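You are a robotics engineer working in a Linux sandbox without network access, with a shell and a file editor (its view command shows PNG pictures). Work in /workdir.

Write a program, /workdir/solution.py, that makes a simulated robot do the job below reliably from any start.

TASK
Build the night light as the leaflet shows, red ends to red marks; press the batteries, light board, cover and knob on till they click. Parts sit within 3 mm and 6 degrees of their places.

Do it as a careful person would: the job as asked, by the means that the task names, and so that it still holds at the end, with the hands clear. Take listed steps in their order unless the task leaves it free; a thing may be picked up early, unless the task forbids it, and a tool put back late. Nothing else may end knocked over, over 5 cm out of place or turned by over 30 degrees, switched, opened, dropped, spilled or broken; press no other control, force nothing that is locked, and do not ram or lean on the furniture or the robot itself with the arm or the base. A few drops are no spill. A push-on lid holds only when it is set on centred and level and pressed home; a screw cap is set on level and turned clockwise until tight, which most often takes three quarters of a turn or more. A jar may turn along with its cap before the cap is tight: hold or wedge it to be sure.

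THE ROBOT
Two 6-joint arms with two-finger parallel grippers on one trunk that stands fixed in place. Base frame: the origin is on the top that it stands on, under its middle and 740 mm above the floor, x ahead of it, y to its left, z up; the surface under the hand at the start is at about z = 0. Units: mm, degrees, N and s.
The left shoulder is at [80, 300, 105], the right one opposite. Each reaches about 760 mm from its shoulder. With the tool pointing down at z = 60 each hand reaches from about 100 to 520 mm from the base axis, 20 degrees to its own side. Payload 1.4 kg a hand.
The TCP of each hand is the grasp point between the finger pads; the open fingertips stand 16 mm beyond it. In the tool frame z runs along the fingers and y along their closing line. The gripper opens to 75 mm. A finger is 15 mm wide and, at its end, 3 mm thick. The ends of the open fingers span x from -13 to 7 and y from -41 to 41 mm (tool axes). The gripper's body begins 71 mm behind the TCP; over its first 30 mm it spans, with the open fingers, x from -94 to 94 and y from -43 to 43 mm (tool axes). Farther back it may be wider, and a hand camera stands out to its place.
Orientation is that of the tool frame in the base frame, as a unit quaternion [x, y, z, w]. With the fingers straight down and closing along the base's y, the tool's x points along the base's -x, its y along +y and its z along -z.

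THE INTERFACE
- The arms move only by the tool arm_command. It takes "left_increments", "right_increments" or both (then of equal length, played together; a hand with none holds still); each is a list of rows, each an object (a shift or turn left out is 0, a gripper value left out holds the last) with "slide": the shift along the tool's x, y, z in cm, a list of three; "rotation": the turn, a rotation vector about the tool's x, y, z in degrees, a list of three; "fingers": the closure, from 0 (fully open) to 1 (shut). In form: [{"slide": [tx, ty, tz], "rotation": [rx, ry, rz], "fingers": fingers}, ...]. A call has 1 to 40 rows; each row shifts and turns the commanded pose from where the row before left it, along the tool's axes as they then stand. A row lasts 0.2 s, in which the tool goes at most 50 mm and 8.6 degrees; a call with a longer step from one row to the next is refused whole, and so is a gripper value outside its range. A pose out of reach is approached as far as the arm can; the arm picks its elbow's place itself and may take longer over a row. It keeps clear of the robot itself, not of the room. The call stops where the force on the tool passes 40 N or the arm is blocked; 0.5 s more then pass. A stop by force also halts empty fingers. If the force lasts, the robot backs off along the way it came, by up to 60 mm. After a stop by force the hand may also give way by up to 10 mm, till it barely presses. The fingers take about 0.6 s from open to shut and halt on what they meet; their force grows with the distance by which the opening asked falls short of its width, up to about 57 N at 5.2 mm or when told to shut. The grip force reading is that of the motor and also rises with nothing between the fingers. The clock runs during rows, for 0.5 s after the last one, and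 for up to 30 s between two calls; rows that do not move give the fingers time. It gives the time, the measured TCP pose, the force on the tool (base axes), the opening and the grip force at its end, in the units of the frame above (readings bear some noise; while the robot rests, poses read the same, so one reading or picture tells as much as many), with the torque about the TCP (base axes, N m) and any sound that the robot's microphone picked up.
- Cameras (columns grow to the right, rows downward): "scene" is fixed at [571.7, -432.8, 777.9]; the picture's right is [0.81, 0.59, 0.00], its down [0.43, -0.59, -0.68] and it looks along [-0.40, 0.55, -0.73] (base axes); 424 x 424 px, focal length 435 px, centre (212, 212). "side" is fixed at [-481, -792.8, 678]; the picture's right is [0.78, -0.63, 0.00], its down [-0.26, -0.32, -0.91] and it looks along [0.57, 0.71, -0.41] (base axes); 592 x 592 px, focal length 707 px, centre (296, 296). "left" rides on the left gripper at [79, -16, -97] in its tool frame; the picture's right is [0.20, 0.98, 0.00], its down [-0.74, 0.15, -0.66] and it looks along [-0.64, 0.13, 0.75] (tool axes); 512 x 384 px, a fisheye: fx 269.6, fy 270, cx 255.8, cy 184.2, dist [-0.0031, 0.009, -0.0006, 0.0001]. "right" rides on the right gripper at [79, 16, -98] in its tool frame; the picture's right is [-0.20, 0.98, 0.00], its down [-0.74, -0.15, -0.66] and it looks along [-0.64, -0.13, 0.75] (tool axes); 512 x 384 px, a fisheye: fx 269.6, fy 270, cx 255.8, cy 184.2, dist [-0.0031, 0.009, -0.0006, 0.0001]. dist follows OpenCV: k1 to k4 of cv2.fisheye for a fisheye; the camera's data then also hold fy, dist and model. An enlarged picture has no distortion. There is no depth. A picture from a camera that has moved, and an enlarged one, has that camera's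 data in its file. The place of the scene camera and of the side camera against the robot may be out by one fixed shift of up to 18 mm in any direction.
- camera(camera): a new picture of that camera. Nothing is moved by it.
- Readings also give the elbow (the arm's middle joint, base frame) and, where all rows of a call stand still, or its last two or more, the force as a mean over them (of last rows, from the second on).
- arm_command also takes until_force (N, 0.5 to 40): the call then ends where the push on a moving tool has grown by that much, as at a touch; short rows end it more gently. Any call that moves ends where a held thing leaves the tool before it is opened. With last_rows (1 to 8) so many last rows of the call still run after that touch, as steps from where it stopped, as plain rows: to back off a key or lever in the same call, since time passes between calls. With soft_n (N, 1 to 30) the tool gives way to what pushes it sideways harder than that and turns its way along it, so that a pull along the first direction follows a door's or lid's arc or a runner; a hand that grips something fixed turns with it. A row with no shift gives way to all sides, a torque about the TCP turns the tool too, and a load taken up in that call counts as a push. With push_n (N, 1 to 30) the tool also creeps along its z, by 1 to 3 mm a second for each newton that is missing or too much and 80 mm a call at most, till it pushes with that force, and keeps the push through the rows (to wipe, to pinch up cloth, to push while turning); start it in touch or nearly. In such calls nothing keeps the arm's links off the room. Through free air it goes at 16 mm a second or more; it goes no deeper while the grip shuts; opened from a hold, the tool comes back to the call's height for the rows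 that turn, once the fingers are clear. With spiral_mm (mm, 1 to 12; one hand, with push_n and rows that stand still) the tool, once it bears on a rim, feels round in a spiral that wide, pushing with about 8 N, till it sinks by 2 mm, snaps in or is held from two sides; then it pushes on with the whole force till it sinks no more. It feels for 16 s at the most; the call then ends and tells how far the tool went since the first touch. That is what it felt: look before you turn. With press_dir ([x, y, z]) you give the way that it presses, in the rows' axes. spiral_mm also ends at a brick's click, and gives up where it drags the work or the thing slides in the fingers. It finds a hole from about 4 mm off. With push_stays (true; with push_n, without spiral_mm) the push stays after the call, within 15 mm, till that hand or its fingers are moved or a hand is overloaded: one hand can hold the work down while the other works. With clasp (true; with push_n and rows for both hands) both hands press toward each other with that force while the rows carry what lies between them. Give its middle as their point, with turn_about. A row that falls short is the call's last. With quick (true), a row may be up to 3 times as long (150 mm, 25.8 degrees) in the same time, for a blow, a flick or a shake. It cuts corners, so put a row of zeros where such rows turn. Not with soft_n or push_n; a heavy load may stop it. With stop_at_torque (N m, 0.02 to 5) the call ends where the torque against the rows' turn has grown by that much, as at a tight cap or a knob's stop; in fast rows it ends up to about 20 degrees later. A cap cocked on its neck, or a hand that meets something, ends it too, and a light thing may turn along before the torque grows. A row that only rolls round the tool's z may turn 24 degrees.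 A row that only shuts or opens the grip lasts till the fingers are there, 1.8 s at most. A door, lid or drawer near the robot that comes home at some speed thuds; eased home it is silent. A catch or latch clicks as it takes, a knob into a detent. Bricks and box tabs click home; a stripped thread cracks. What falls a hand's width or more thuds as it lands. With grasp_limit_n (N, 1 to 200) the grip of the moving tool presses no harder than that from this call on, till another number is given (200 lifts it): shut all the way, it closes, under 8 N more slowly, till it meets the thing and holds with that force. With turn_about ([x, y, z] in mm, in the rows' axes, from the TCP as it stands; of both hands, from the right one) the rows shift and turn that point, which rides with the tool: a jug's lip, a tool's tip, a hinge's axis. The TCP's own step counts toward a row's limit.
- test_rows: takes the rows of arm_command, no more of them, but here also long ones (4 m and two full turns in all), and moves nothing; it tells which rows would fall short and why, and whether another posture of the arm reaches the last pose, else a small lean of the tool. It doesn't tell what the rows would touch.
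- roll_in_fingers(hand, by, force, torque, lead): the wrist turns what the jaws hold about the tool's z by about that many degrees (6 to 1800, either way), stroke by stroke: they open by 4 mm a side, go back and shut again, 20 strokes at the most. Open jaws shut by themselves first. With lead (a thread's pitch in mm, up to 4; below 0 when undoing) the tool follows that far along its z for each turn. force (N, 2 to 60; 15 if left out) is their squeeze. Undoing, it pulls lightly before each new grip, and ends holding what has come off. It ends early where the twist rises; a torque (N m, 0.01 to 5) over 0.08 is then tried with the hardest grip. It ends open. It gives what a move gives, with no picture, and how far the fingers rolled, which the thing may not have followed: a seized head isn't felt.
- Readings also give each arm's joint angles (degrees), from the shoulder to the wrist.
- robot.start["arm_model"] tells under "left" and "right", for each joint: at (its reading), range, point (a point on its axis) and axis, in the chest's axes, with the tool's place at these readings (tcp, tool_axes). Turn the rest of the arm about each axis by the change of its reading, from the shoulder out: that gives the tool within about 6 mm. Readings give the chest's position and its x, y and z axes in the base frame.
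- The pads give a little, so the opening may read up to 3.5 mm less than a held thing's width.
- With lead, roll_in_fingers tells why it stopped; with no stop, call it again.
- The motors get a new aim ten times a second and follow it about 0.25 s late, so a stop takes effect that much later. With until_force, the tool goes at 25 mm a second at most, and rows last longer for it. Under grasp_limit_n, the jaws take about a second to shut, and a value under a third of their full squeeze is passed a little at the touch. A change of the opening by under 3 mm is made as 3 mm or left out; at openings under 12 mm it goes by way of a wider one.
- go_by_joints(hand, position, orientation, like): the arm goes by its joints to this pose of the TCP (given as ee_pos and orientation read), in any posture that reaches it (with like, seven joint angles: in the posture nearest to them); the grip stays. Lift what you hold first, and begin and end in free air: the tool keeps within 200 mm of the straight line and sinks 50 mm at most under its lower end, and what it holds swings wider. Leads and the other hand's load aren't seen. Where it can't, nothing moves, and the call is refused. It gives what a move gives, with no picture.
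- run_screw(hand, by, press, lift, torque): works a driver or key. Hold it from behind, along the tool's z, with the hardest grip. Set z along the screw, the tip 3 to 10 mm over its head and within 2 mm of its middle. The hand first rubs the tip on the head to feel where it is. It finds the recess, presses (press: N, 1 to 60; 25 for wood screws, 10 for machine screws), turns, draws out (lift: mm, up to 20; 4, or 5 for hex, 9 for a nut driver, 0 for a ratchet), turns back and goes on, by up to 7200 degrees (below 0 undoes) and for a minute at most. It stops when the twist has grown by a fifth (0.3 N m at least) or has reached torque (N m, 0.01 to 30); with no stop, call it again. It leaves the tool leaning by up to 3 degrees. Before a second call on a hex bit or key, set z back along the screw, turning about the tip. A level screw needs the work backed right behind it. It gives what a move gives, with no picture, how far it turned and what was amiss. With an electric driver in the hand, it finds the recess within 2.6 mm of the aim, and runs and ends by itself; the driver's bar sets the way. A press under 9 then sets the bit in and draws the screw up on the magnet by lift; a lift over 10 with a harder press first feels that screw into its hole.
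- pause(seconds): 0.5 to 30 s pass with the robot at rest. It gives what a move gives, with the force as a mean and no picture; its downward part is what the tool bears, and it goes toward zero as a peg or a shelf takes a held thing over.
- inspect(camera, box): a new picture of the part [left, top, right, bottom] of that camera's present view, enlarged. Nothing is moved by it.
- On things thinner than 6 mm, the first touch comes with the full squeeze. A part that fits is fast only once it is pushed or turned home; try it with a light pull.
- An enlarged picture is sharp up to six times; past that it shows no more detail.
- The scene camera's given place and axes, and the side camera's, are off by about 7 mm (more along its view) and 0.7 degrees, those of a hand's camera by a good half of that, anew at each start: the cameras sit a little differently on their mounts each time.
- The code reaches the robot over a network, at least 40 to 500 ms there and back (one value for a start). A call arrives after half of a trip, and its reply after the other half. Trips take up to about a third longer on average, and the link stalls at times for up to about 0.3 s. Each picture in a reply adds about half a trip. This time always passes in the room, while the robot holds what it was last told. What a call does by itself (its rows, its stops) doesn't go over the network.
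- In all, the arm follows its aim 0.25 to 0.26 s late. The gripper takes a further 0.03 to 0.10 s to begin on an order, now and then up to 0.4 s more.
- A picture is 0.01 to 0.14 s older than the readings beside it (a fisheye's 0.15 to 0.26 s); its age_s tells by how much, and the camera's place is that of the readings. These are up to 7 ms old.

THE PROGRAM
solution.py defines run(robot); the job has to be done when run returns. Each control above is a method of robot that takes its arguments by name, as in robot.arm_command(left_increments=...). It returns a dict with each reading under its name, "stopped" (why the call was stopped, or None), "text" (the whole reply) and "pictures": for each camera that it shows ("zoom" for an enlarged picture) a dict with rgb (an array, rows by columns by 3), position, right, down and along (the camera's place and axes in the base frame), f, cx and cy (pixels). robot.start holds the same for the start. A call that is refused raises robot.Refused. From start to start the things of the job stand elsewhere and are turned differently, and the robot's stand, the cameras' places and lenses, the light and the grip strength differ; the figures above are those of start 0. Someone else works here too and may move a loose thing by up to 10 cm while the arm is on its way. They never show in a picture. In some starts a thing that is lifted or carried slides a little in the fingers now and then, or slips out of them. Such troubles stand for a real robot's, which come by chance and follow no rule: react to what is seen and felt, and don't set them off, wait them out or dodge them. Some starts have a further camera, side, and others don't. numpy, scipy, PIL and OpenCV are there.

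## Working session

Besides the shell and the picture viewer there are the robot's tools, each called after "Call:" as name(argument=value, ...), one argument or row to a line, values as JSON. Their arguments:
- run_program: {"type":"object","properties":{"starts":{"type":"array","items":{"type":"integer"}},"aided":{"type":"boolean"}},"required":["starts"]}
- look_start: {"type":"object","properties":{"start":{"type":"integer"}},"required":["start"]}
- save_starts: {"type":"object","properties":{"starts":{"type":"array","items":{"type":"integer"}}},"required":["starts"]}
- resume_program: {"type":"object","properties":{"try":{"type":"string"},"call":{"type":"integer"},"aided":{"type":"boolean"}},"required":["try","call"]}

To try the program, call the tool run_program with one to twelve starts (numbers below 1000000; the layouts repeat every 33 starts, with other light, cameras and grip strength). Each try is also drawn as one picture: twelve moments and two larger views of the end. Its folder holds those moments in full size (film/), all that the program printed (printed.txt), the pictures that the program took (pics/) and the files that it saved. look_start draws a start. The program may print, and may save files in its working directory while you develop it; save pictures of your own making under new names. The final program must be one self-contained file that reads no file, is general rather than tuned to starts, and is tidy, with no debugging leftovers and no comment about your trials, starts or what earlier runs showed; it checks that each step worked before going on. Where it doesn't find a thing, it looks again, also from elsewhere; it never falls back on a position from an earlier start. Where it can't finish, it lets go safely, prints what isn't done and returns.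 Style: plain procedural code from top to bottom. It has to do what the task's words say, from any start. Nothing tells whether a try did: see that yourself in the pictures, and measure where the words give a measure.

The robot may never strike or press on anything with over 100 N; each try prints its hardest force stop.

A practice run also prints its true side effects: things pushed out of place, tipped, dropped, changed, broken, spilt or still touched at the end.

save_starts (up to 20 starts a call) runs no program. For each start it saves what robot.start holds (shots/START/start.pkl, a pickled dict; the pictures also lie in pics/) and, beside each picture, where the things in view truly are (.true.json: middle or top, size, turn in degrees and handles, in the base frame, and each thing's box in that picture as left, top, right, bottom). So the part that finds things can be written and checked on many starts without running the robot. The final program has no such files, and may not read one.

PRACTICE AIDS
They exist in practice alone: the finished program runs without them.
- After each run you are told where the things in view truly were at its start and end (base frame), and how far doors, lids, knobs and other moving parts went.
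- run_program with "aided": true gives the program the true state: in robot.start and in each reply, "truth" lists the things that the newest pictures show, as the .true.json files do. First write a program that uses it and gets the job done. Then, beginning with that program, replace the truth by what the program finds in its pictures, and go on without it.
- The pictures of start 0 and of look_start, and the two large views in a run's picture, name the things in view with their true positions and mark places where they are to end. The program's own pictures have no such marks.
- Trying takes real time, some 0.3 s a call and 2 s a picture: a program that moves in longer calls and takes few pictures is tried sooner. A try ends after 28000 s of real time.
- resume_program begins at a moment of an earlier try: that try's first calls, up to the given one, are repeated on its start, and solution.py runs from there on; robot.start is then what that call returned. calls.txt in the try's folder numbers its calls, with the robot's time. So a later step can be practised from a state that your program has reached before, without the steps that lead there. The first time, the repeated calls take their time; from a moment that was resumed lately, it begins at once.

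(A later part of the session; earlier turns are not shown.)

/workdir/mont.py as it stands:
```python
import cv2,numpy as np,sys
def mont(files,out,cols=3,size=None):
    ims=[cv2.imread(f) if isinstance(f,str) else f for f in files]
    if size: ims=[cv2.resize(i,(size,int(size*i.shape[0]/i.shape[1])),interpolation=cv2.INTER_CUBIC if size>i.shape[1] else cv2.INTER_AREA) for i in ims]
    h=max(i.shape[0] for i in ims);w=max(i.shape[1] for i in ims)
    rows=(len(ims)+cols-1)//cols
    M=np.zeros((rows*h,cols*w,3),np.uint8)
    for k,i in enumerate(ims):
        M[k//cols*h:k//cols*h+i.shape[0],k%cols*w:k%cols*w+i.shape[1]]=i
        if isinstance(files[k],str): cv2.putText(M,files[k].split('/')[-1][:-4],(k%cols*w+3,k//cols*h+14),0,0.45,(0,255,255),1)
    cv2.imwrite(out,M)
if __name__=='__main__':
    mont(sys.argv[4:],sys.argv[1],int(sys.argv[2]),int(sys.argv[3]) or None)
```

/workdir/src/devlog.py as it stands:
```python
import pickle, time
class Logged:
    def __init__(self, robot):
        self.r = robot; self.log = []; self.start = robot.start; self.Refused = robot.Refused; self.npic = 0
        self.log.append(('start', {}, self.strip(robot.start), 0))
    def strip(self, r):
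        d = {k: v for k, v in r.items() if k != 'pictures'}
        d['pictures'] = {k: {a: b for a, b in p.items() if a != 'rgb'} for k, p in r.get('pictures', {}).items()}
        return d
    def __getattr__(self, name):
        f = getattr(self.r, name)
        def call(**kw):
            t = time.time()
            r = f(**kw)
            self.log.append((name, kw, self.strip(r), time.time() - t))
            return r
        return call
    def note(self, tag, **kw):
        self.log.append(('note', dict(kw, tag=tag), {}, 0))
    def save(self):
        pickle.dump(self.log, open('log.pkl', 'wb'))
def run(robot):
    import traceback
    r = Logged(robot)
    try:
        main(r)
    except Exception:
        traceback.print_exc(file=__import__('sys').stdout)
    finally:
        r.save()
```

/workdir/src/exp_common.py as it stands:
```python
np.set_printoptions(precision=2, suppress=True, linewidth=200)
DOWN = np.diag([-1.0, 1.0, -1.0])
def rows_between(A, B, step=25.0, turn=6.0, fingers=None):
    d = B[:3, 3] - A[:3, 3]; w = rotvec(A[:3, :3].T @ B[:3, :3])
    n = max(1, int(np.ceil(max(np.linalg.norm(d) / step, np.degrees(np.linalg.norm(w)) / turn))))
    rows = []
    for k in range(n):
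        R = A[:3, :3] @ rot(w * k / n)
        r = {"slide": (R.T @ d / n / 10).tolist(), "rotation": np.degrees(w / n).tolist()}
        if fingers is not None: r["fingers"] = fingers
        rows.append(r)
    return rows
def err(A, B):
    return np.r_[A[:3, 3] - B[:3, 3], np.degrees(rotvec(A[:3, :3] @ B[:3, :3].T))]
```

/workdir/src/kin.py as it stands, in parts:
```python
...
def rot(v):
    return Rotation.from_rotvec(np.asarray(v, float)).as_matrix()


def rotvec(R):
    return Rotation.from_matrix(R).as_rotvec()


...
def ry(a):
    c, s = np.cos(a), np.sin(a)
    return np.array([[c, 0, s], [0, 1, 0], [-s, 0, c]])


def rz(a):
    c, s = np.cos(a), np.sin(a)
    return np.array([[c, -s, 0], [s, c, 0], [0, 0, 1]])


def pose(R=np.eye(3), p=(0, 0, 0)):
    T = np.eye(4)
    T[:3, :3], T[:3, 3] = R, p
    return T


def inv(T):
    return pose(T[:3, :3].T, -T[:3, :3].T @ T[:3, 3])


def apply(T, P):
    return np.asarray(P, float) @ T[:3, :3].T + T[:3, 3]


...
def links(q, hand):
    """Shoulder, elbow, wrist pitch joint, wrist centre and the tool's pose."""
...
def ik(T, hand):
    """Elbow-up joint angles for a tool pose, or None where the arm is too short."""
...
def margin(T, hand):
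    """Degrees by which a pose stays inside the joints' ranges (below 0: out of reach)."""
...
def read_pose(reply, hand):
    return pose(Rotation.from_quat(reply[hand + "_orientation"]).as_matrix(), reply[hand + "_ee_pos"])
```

View /workdir/v/a.png

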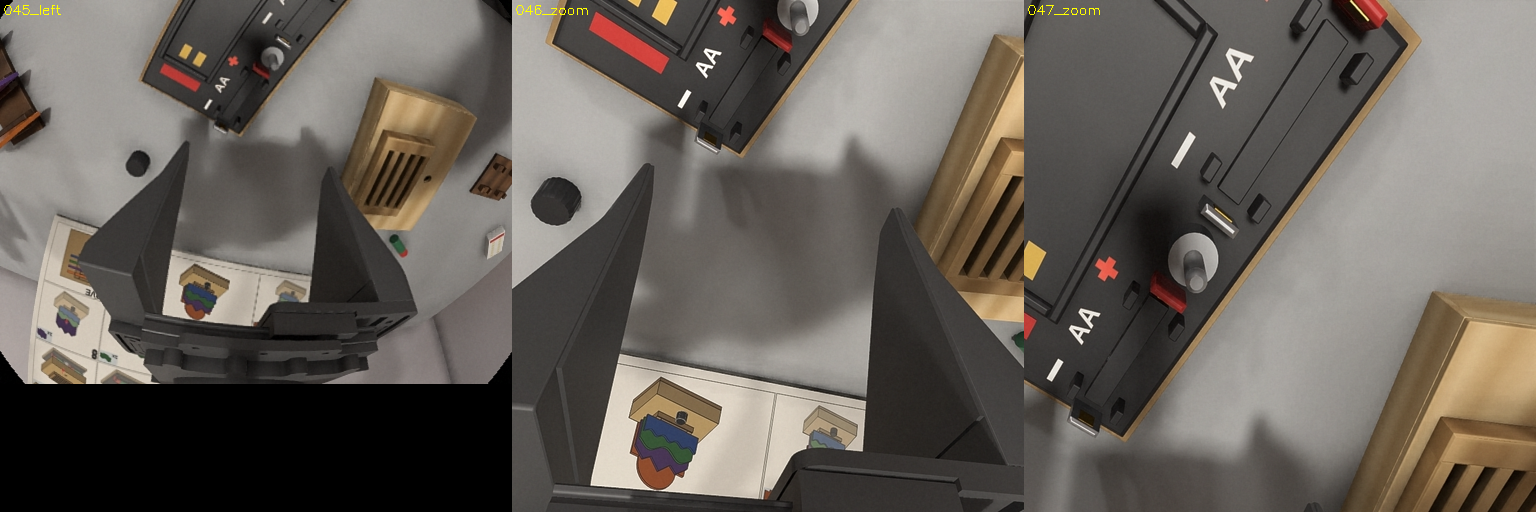

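```bash
cd /workdir; cat >> src/exp_common.py <<'E'
CAM = {'left': np.array([79., -16, -97]), 'right': np.array([79., 16, -98])}
class Arm:
    def __init__(s, robot, h):
        s.robot, s.h = robot, h; s.cmd = read_pose(robot.start, h); s.r = robot.start
        p = robot.start['pictures'][h] if h in robot.start['pictures'] else robot.camera(camera=h)['pictures'][h]
        s.mount = inv(s.cmd) @ pose(np.array([p['right'], p['down'], p['along']]).T, p['position'])
    def send(s, poses, fingers=None, **kw):
        rows = []; A = s.cmd
        for B in poses:
            r = {"slide": (A[:3, :3].T @ (B[:3, 3] - A[:3, 3]) / 10).tolist(), "rotation": np.degrees(rotvec(A[:3, :3].T @ B[:3, :3])).tolist()}
            if fingers is not None: r['fingers'] = fingers
            rows.append(r); A = B
        for k in range(0, len(rows), 40):
            s.r = s.robot.arm_command(**{s.h + '_increments': rows[k:k + 40]}, **kw)
        s.cmd = A
        if s.r['stopped']: print('STOP', s.r['stopped']); s.cmd = read_pose(s.r, s.h)
        return s.r
    def line(s, B, step=25., **kw):
        A = s.cmd; d = B[:3, 3] - A[:3, 3]; w = rotvec(A[:3, :3].T @ B[:3, :3])
        n = max(1, int(np.ceil(max(np.linalg.norm(d) / step, np.degrees(np.linalg.norm(w)) / 7))))
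        return s.send([pose(A[:3, :3] @ rot(w * k / n), A[:3, 3] + d * k / n) for k in range(1, n + 1)] + [B], **kw)
    def joint(s, B, **kw):
        q0, q1 = ik(s.cmd, s.h), ik(B, s.h)
        for n in range(1, 200):
            P = [links(q0 + (q1 - q0) * k / n, s.h)[-1] for k in range(n)] + [B]; P[0] = s.cmd
            if all(np.linalg.norm(a[:3, 3] - b[:3, 3]) < 40 and np.linalg.norm(rotvec(a[:3, :3].T @ b[:3, :3])) < .14 for a, b in zip(P, P[1:])): break
        return s.send(P[1:] + [B], **kw)
    def zoom(s, point, radius):
        c = inv(read_pose(s.r, s.h) @ s.mount) @ np.r_[point, 1]
        th = np.arctan2(np.hypot(c[0], c[1]), c[2]); u = np.array([255.8, 184.2]) + 269.6 * th * c[:2] / np.hypot(c[0], c[1])
        b = 269.6 * radius / np.linalg.norm(c[:3])
        box = [max(0, u[0] - b), max(0, u[1] - b), min(512, u[0] + b), min(384, u[1] + b)]
        return s.robot.inspect(camera=s.h, box=[int(v) for v in box])
def fixed_zoom(robot, cam, point, radius):
    p = robot.start['pictures'][cam]; d = np.asarray(point) - p['position']; z = d @ p['along']
    u, v, b = p['cx'] + p['f'] * d @ p['right'] / z, p['cy'] + p['f'] * d @ p['down'] / z, p['f'] * radius / z
    W = p['rgb'].shape[1]
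    return robot.inspect(camera=cam, box=[int(max(0, u - b)), int(max(0, v - b)), int(min(W, u + b)), int(min(W, v + b))])
def truth_of(r, name):
    return [t for t in r['truth'] if t['name'] == name]
E
cat > src/exp2.py <<'E'
def main(robot):
    rng = np.random.default_rng(0)
    L = Arm(robot, 'left'); Rr = Arm(robot, 'right')
    th = {t['name']: t for t in robot.start['truth']}
    def views(A, name, radius, n, dist, zmin=100):
        c = np.array(th[name]['centre']); got = 0
        for it in range(20000):
            R = rot(np.r_[rng.normal(0, .3, 2), 0]) @ rz(rng.uniform(-np.pi, np.pi)) @ DOWN
            d = np.array([rng.uniform(-.15, .15), rng.uniform(-.5, -.35), 1]); d *= rng.uniform(*dist) / np.linalg.norm(d)
            T = pose(R, c - R @ apply(A.mount, d))
            if T[2, 3] < zmin or margin(T, A.h) < 4 or T[0, 3] > 430 or np.hypot(*T[:2, 3]) < 190: continue
            q0, q1 = ik(A.cmd, A.h), ik(T, A.h)
            P = np.array([links(q0 + (q1 - q0) * k / 20, A.h)[-1][:3, 3] for k in range(21)])
            if P[:, 2].min() < zmin - 15 or P[:, 0].max() > 440 or np.hypot(P[:, 0], P[:, 1]).min() < 180: continue
            if any(np.hypot(p[0] - 270, p[1] + 183) < 170 and p[2] < 175 for p in P[3:]): continue
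            A.joint(T)
            robot.note('view', name=name, hand=A.h, cmd=T)
            A.zoom(c, radius); got += 1
            if got == n: return
        print('only', got, name)
    views(L, 'lamp base', 100, 14, (190, 260))
    views(L, 'slotted cover', 100, 8, (190, 260))
    views(L, 'light board', 60, 5, (170, 260), 70)
    views(L, 'battery', 45, 4, (170, 260), 70)
    L.joint(pose(DOWN, [330, 300, 130]))
    views(L, 'dimmer knob', 35, 4, (170, 260), 80)
    L.joint(pose(DOWN, [330, 330, 130]))
    # gripper as the scene camera sees it
    p = robot.start['pictures']['scene']
    for tcp in ([400, 150, 330],):
        d = np.array(tcp) - p['position']; d /= np.linalg.norm(d)
        for kind in range(4):
            best = None
            for a in np.radians(np.arange(0, 360, 5)):
                e = np.cross(d, [0, 0, 1]); e /= np.linalg.norm(e); z = rot(d * a) @ e
                if kind < 2: y = d * (1, -1)[kind]; x = np.cross(y, z)
                else: x = d * (1, -1)[kind - 2]; y = np.cross(z, x)
                T = pose(np.array([x, y, z]).T, tcp); m = margin(T, 'left')
                if best is None or m > best[0]: best = m, T
            print(kind, best[0])
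            if best[0] > 2:
                L.joint(best[1]); robot.note('grip', kind=kind, cmd=best[1])
                fixed_zoom(robot, 'scene', apply(best[1], [20, 0, -90]), 150)
                fixed_zoom(robot, 'scene', apply(best[1], [0, 0, -25]), 70)
    L.joint(pose(DOWN, [330, 330, 130]))
    Rr.line(pose(ry(-.5) @ DOWN, [400, -300, 220]))
    for n in ('wave panel', 'hill panel', 'mountain panel', 'sun panel'):
        fixed_zoom(robot, 'scene', th[n]['centre'], 80)
    views(Rr, 'hill panel', 130, 10, (260, 380), 180)
E
cat src/kin.py src/exp_common.py src/exp2.py src/devlog.py > solution.py
```

```text
(no output)
```

Call:
run_program(
  starts=[4],
  aided=true,
)

```text
start 4: the program ran to its end; ended at 185 s after 107 calls; force stops 0; side effects: none; picture: runs/006_start4/film.png
truly, at the start (base frame, mm): lamp base middle [196.0, 72.0, 27.0], turned 158.0 degrees; wave panel middle [184.0, -224.0, 31.0], turned -64.0 degrees; hill panel middle [225.0, -203.0, 43.0], turned -64.0 degrees; mountain panel middle [267.0, -183.0, 56.0], turned -64.0 degrees; sun panel middle [307.0, -163.0, 70.0], turned -64.0 degrees; battery middle [502.0, 328.0, 7.0], turned 163.0 degrees; battery middle [404.0, 334.0, 7.0], turned 54.0 degrees; light board middle [379.0, 565.0, 8.0], turned 49.0 degrees; slotted cover middle [275.0, 244.0, 22.0], turned -175.0 degrees; dimmer knob middle [334.0, -6.0, 9.0], turned 108.0 degrees; panel rack middle [246.0, -193.0, 10.0], turned -64.0 degrees; battery rest middle [260.0, 430.0, 7.0], turned 0.0 degrees; leaflet middle [573.0, 43.0, 133.0], turned -96.0 degrees
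truly, at the end (base frame, mm): lamp base middle [196.0, 72.0, 27.0], turned 158.0 degrees; wave panel middle [184.0, -224.0, 31.0], turned -64.0 degrees; hill panel middle [225.0, -203.0, 43.0], turned -64.0 degrees; mountain panel middle [267.0, -183.0, 56.0], turned -64.0 degrees; sun panel middle [307.0, -163.0, 70.0], turned -64.0 degrees; battery middle [502.0, 328.0, 7.0], turned 163.0 degrees; battery middle [404.0, 334.0, 7.0], turned 54.0 degrees; light board middle [379.0, 565.0, 8.0], turned 49.0 degrees; slotted cover middle [275.0, 244.0, 22.0], turned -175.0 degrees; dimmer knob middle [334.0, -6.0, 9.0], turned 108.0 degrees; battery rest middle [260.0, 430.0, 7.0], turned 0.0 degrees; panel rack middle [246.0, -193.0, 10.0], turned -64.0 degrees; leaflet middle [573.0, 43.0, 133.0], turned -96.0 degrees
0 41.21488300406245
1 -17.527335197145284
2 42.938968984480375
3 24.60625572514162
```

```bash
cd /workdir; ls runs/006_start4/pics/*zoom.png | wc -l; python3 mont.py v/a.png 4 0 $(ls runs/006_start4/pics/*zoom.png | sed -n 1,12p);  python3 mont.py v/b.png 5 400 $(ls runs/006_start4/pics/*zoom.png | sed -n 15,34p); python3 mont.py v/c.png 5 400 $(ls runs/006_start4/pics/*zoom.png | sed -n 36,55p)
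```

```text
55
```

View /workdir/v/a.png

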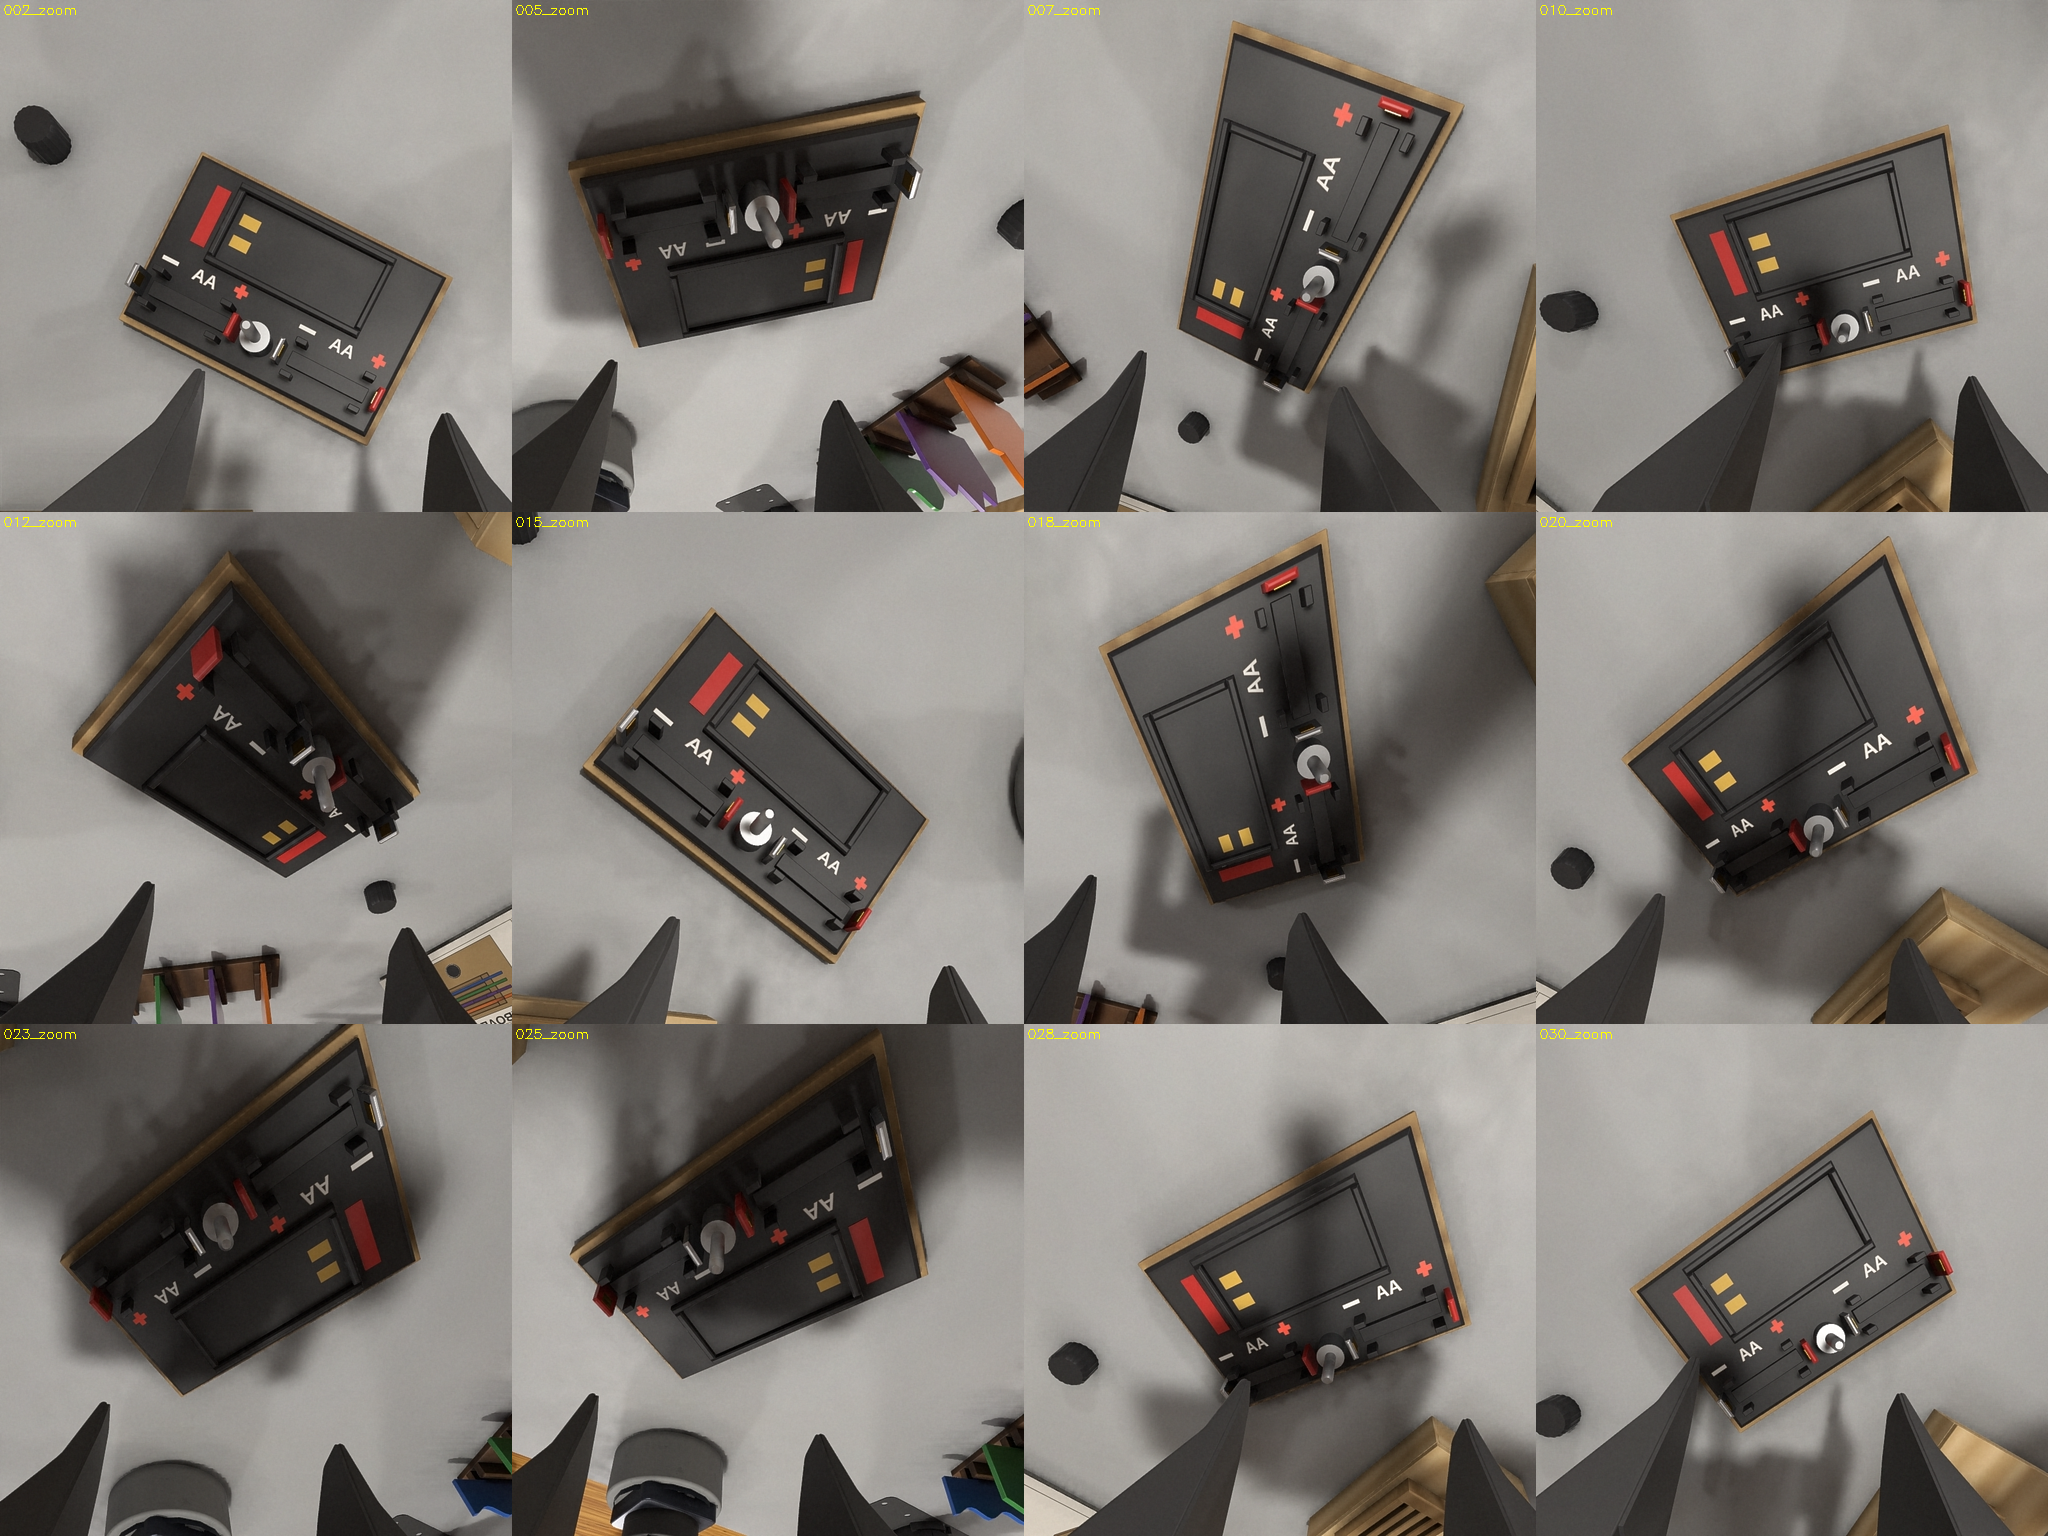

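View /workdir/v/b.png

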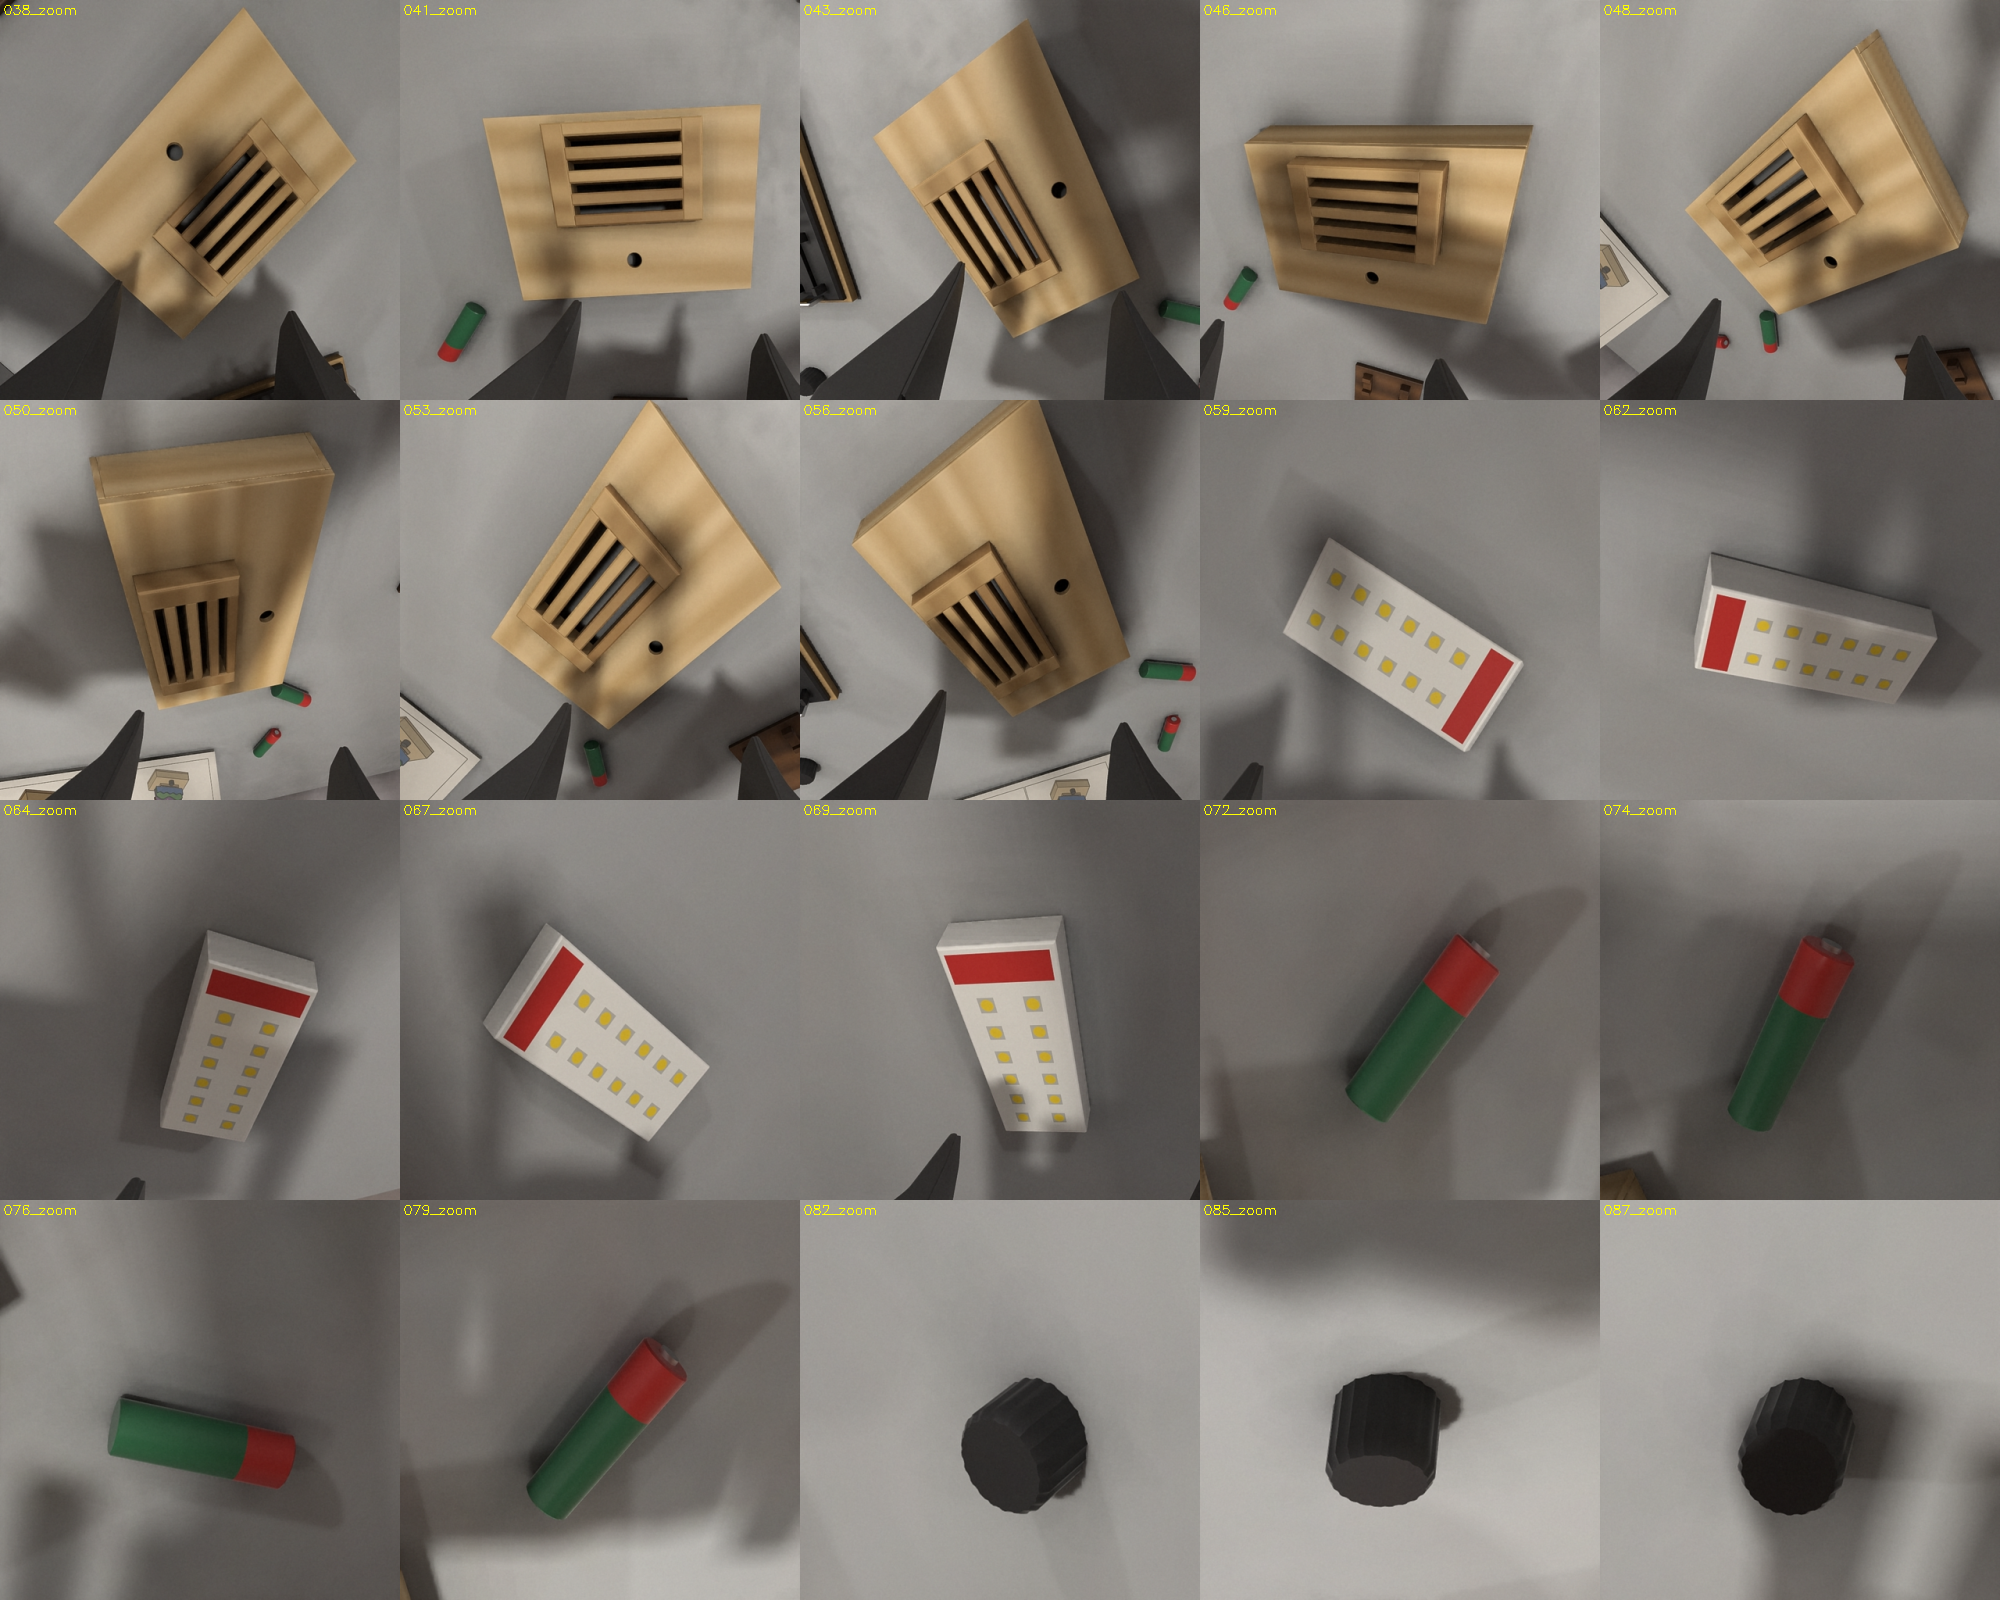

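View /workdir/v/c.png

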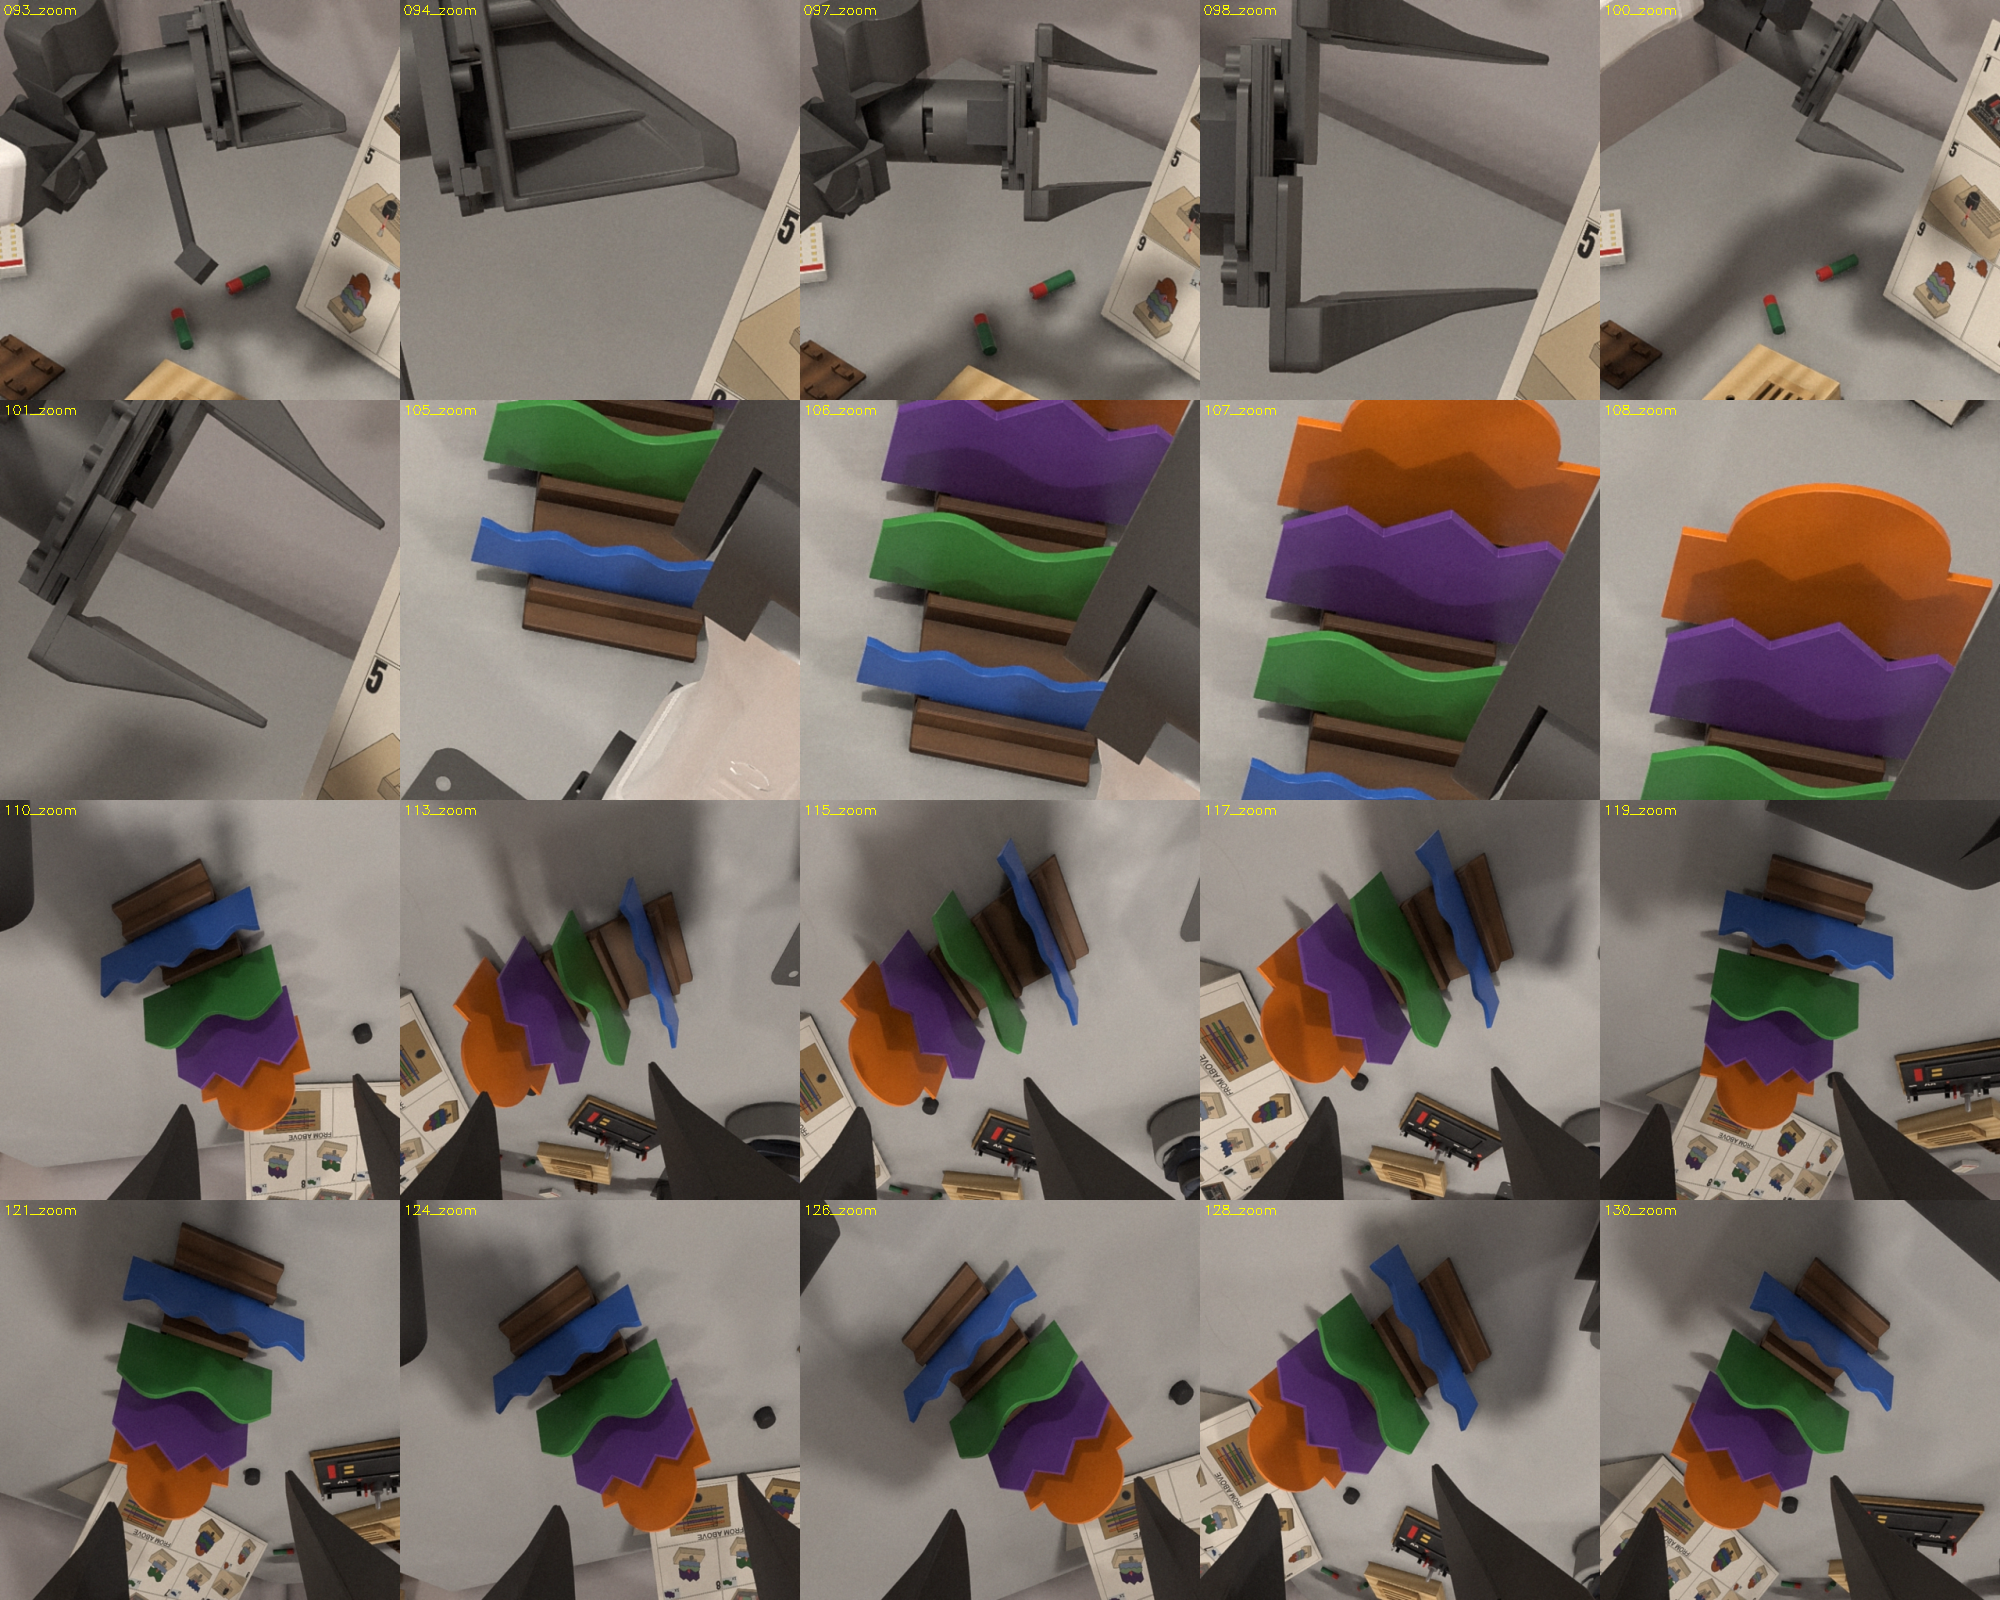

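```bash
cd /workdir; python3 - <<'E'
import cv2,numpy as np,json,glob
import matplotlib
E
cat > colstat.py <<'E'
import cv2,numpy as np,json,glob
np.set_printoptions(precision=2,suppress=True,linewidth=200)
def feat(rgb):
    L=np.log(rgb.astype(np.float32)+6)
    return np.stack([L[...,0]-L[...,1],L[...,2]-L[...,1],L.mean(-1)],-1)
H=np.zeros((600,600),np.float32); W=[]
canvas=np.zeros((700,700,3),np.uint8)
for s in range(33):
  for cam in ('left','right'):
    im=cv2.imread(f'shots/{s}/pics/000_{cam}.png')[...,::-1]
    f=feat(cv2.GaussianBlur(im,(0,0),1)); sub=f[:250].reshape(-1,3)
    w=np.median(sub,0)
    for it in range(3): w=np.median(sub[np.hypot(*(sub[:,:2]-w[:2]).T)<.08],0)
    W.append(w)
    for t in json.load(open(f'shots/{s}/pics/000_{cam}.true.json'))['things']:
        if t['name']=='leaflet': continue
        l,tp,r,b=t['box']; p=(f[tp:b,l:r]-w).reshape(-1,3); c=im[tp:b,l:r].reshape(-1,3)
        x=np.clip(350+p[:,0]*200,0,699).astype(int); y=np.clip(350-p[:,1]*200,0,699).astype(int)
        canvas[y,x]=np.clip(c[:,::-1]*1.0/np.maximum(c.max(1,keepdims=True),1)*230,0,255)
W=np.array(W); print(W.min(0),W.max(0),W.std(0))
for v in np.arange(-1.5,1.6,.5):
    cv2.line(canvas,(int(350+v*200),0),(int(350+v*200),699),(70,70,70)); cv2.line(canvas,(0,int(350-v*200)),(699,int(350-v*200)),(70,70,70))
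    cv2.putText(canvas,f'{v:.1f}',(int(350+v*200),690),0,.4,(255,255,255)); cv2.putText(canvas,f'{v:.1f}',(0,int(350-v*200)),0,.4,(255,255,255))
cv2.imwrite('v/a.png',canvas)
E
python3 colstat.py; python3 mont.py v/b.png 7 256 shots/{1,2,3,5,6,7,8,9,10,11,12,13,14,15}/pics/000_left.png shots/{3,8,9,12,17,23,29}/pics/000_right.png
```

```text
Traceback (most recent call last):
  File "<stdin>", line 2, in <module>
ModuleNotFoundError: No module named 'matplotlib'
Traceback (most recent call last):
  File "/workdir/colstat.py", line 17, in <module>
    l,tp,r,b=t['box']; p=(f[tp:b,l:r]-w).reshape(-1,3); c=im[tp:b,l:r].reshape(-1,3)
             ~^^^^^^^
KeyError: 'box'
```

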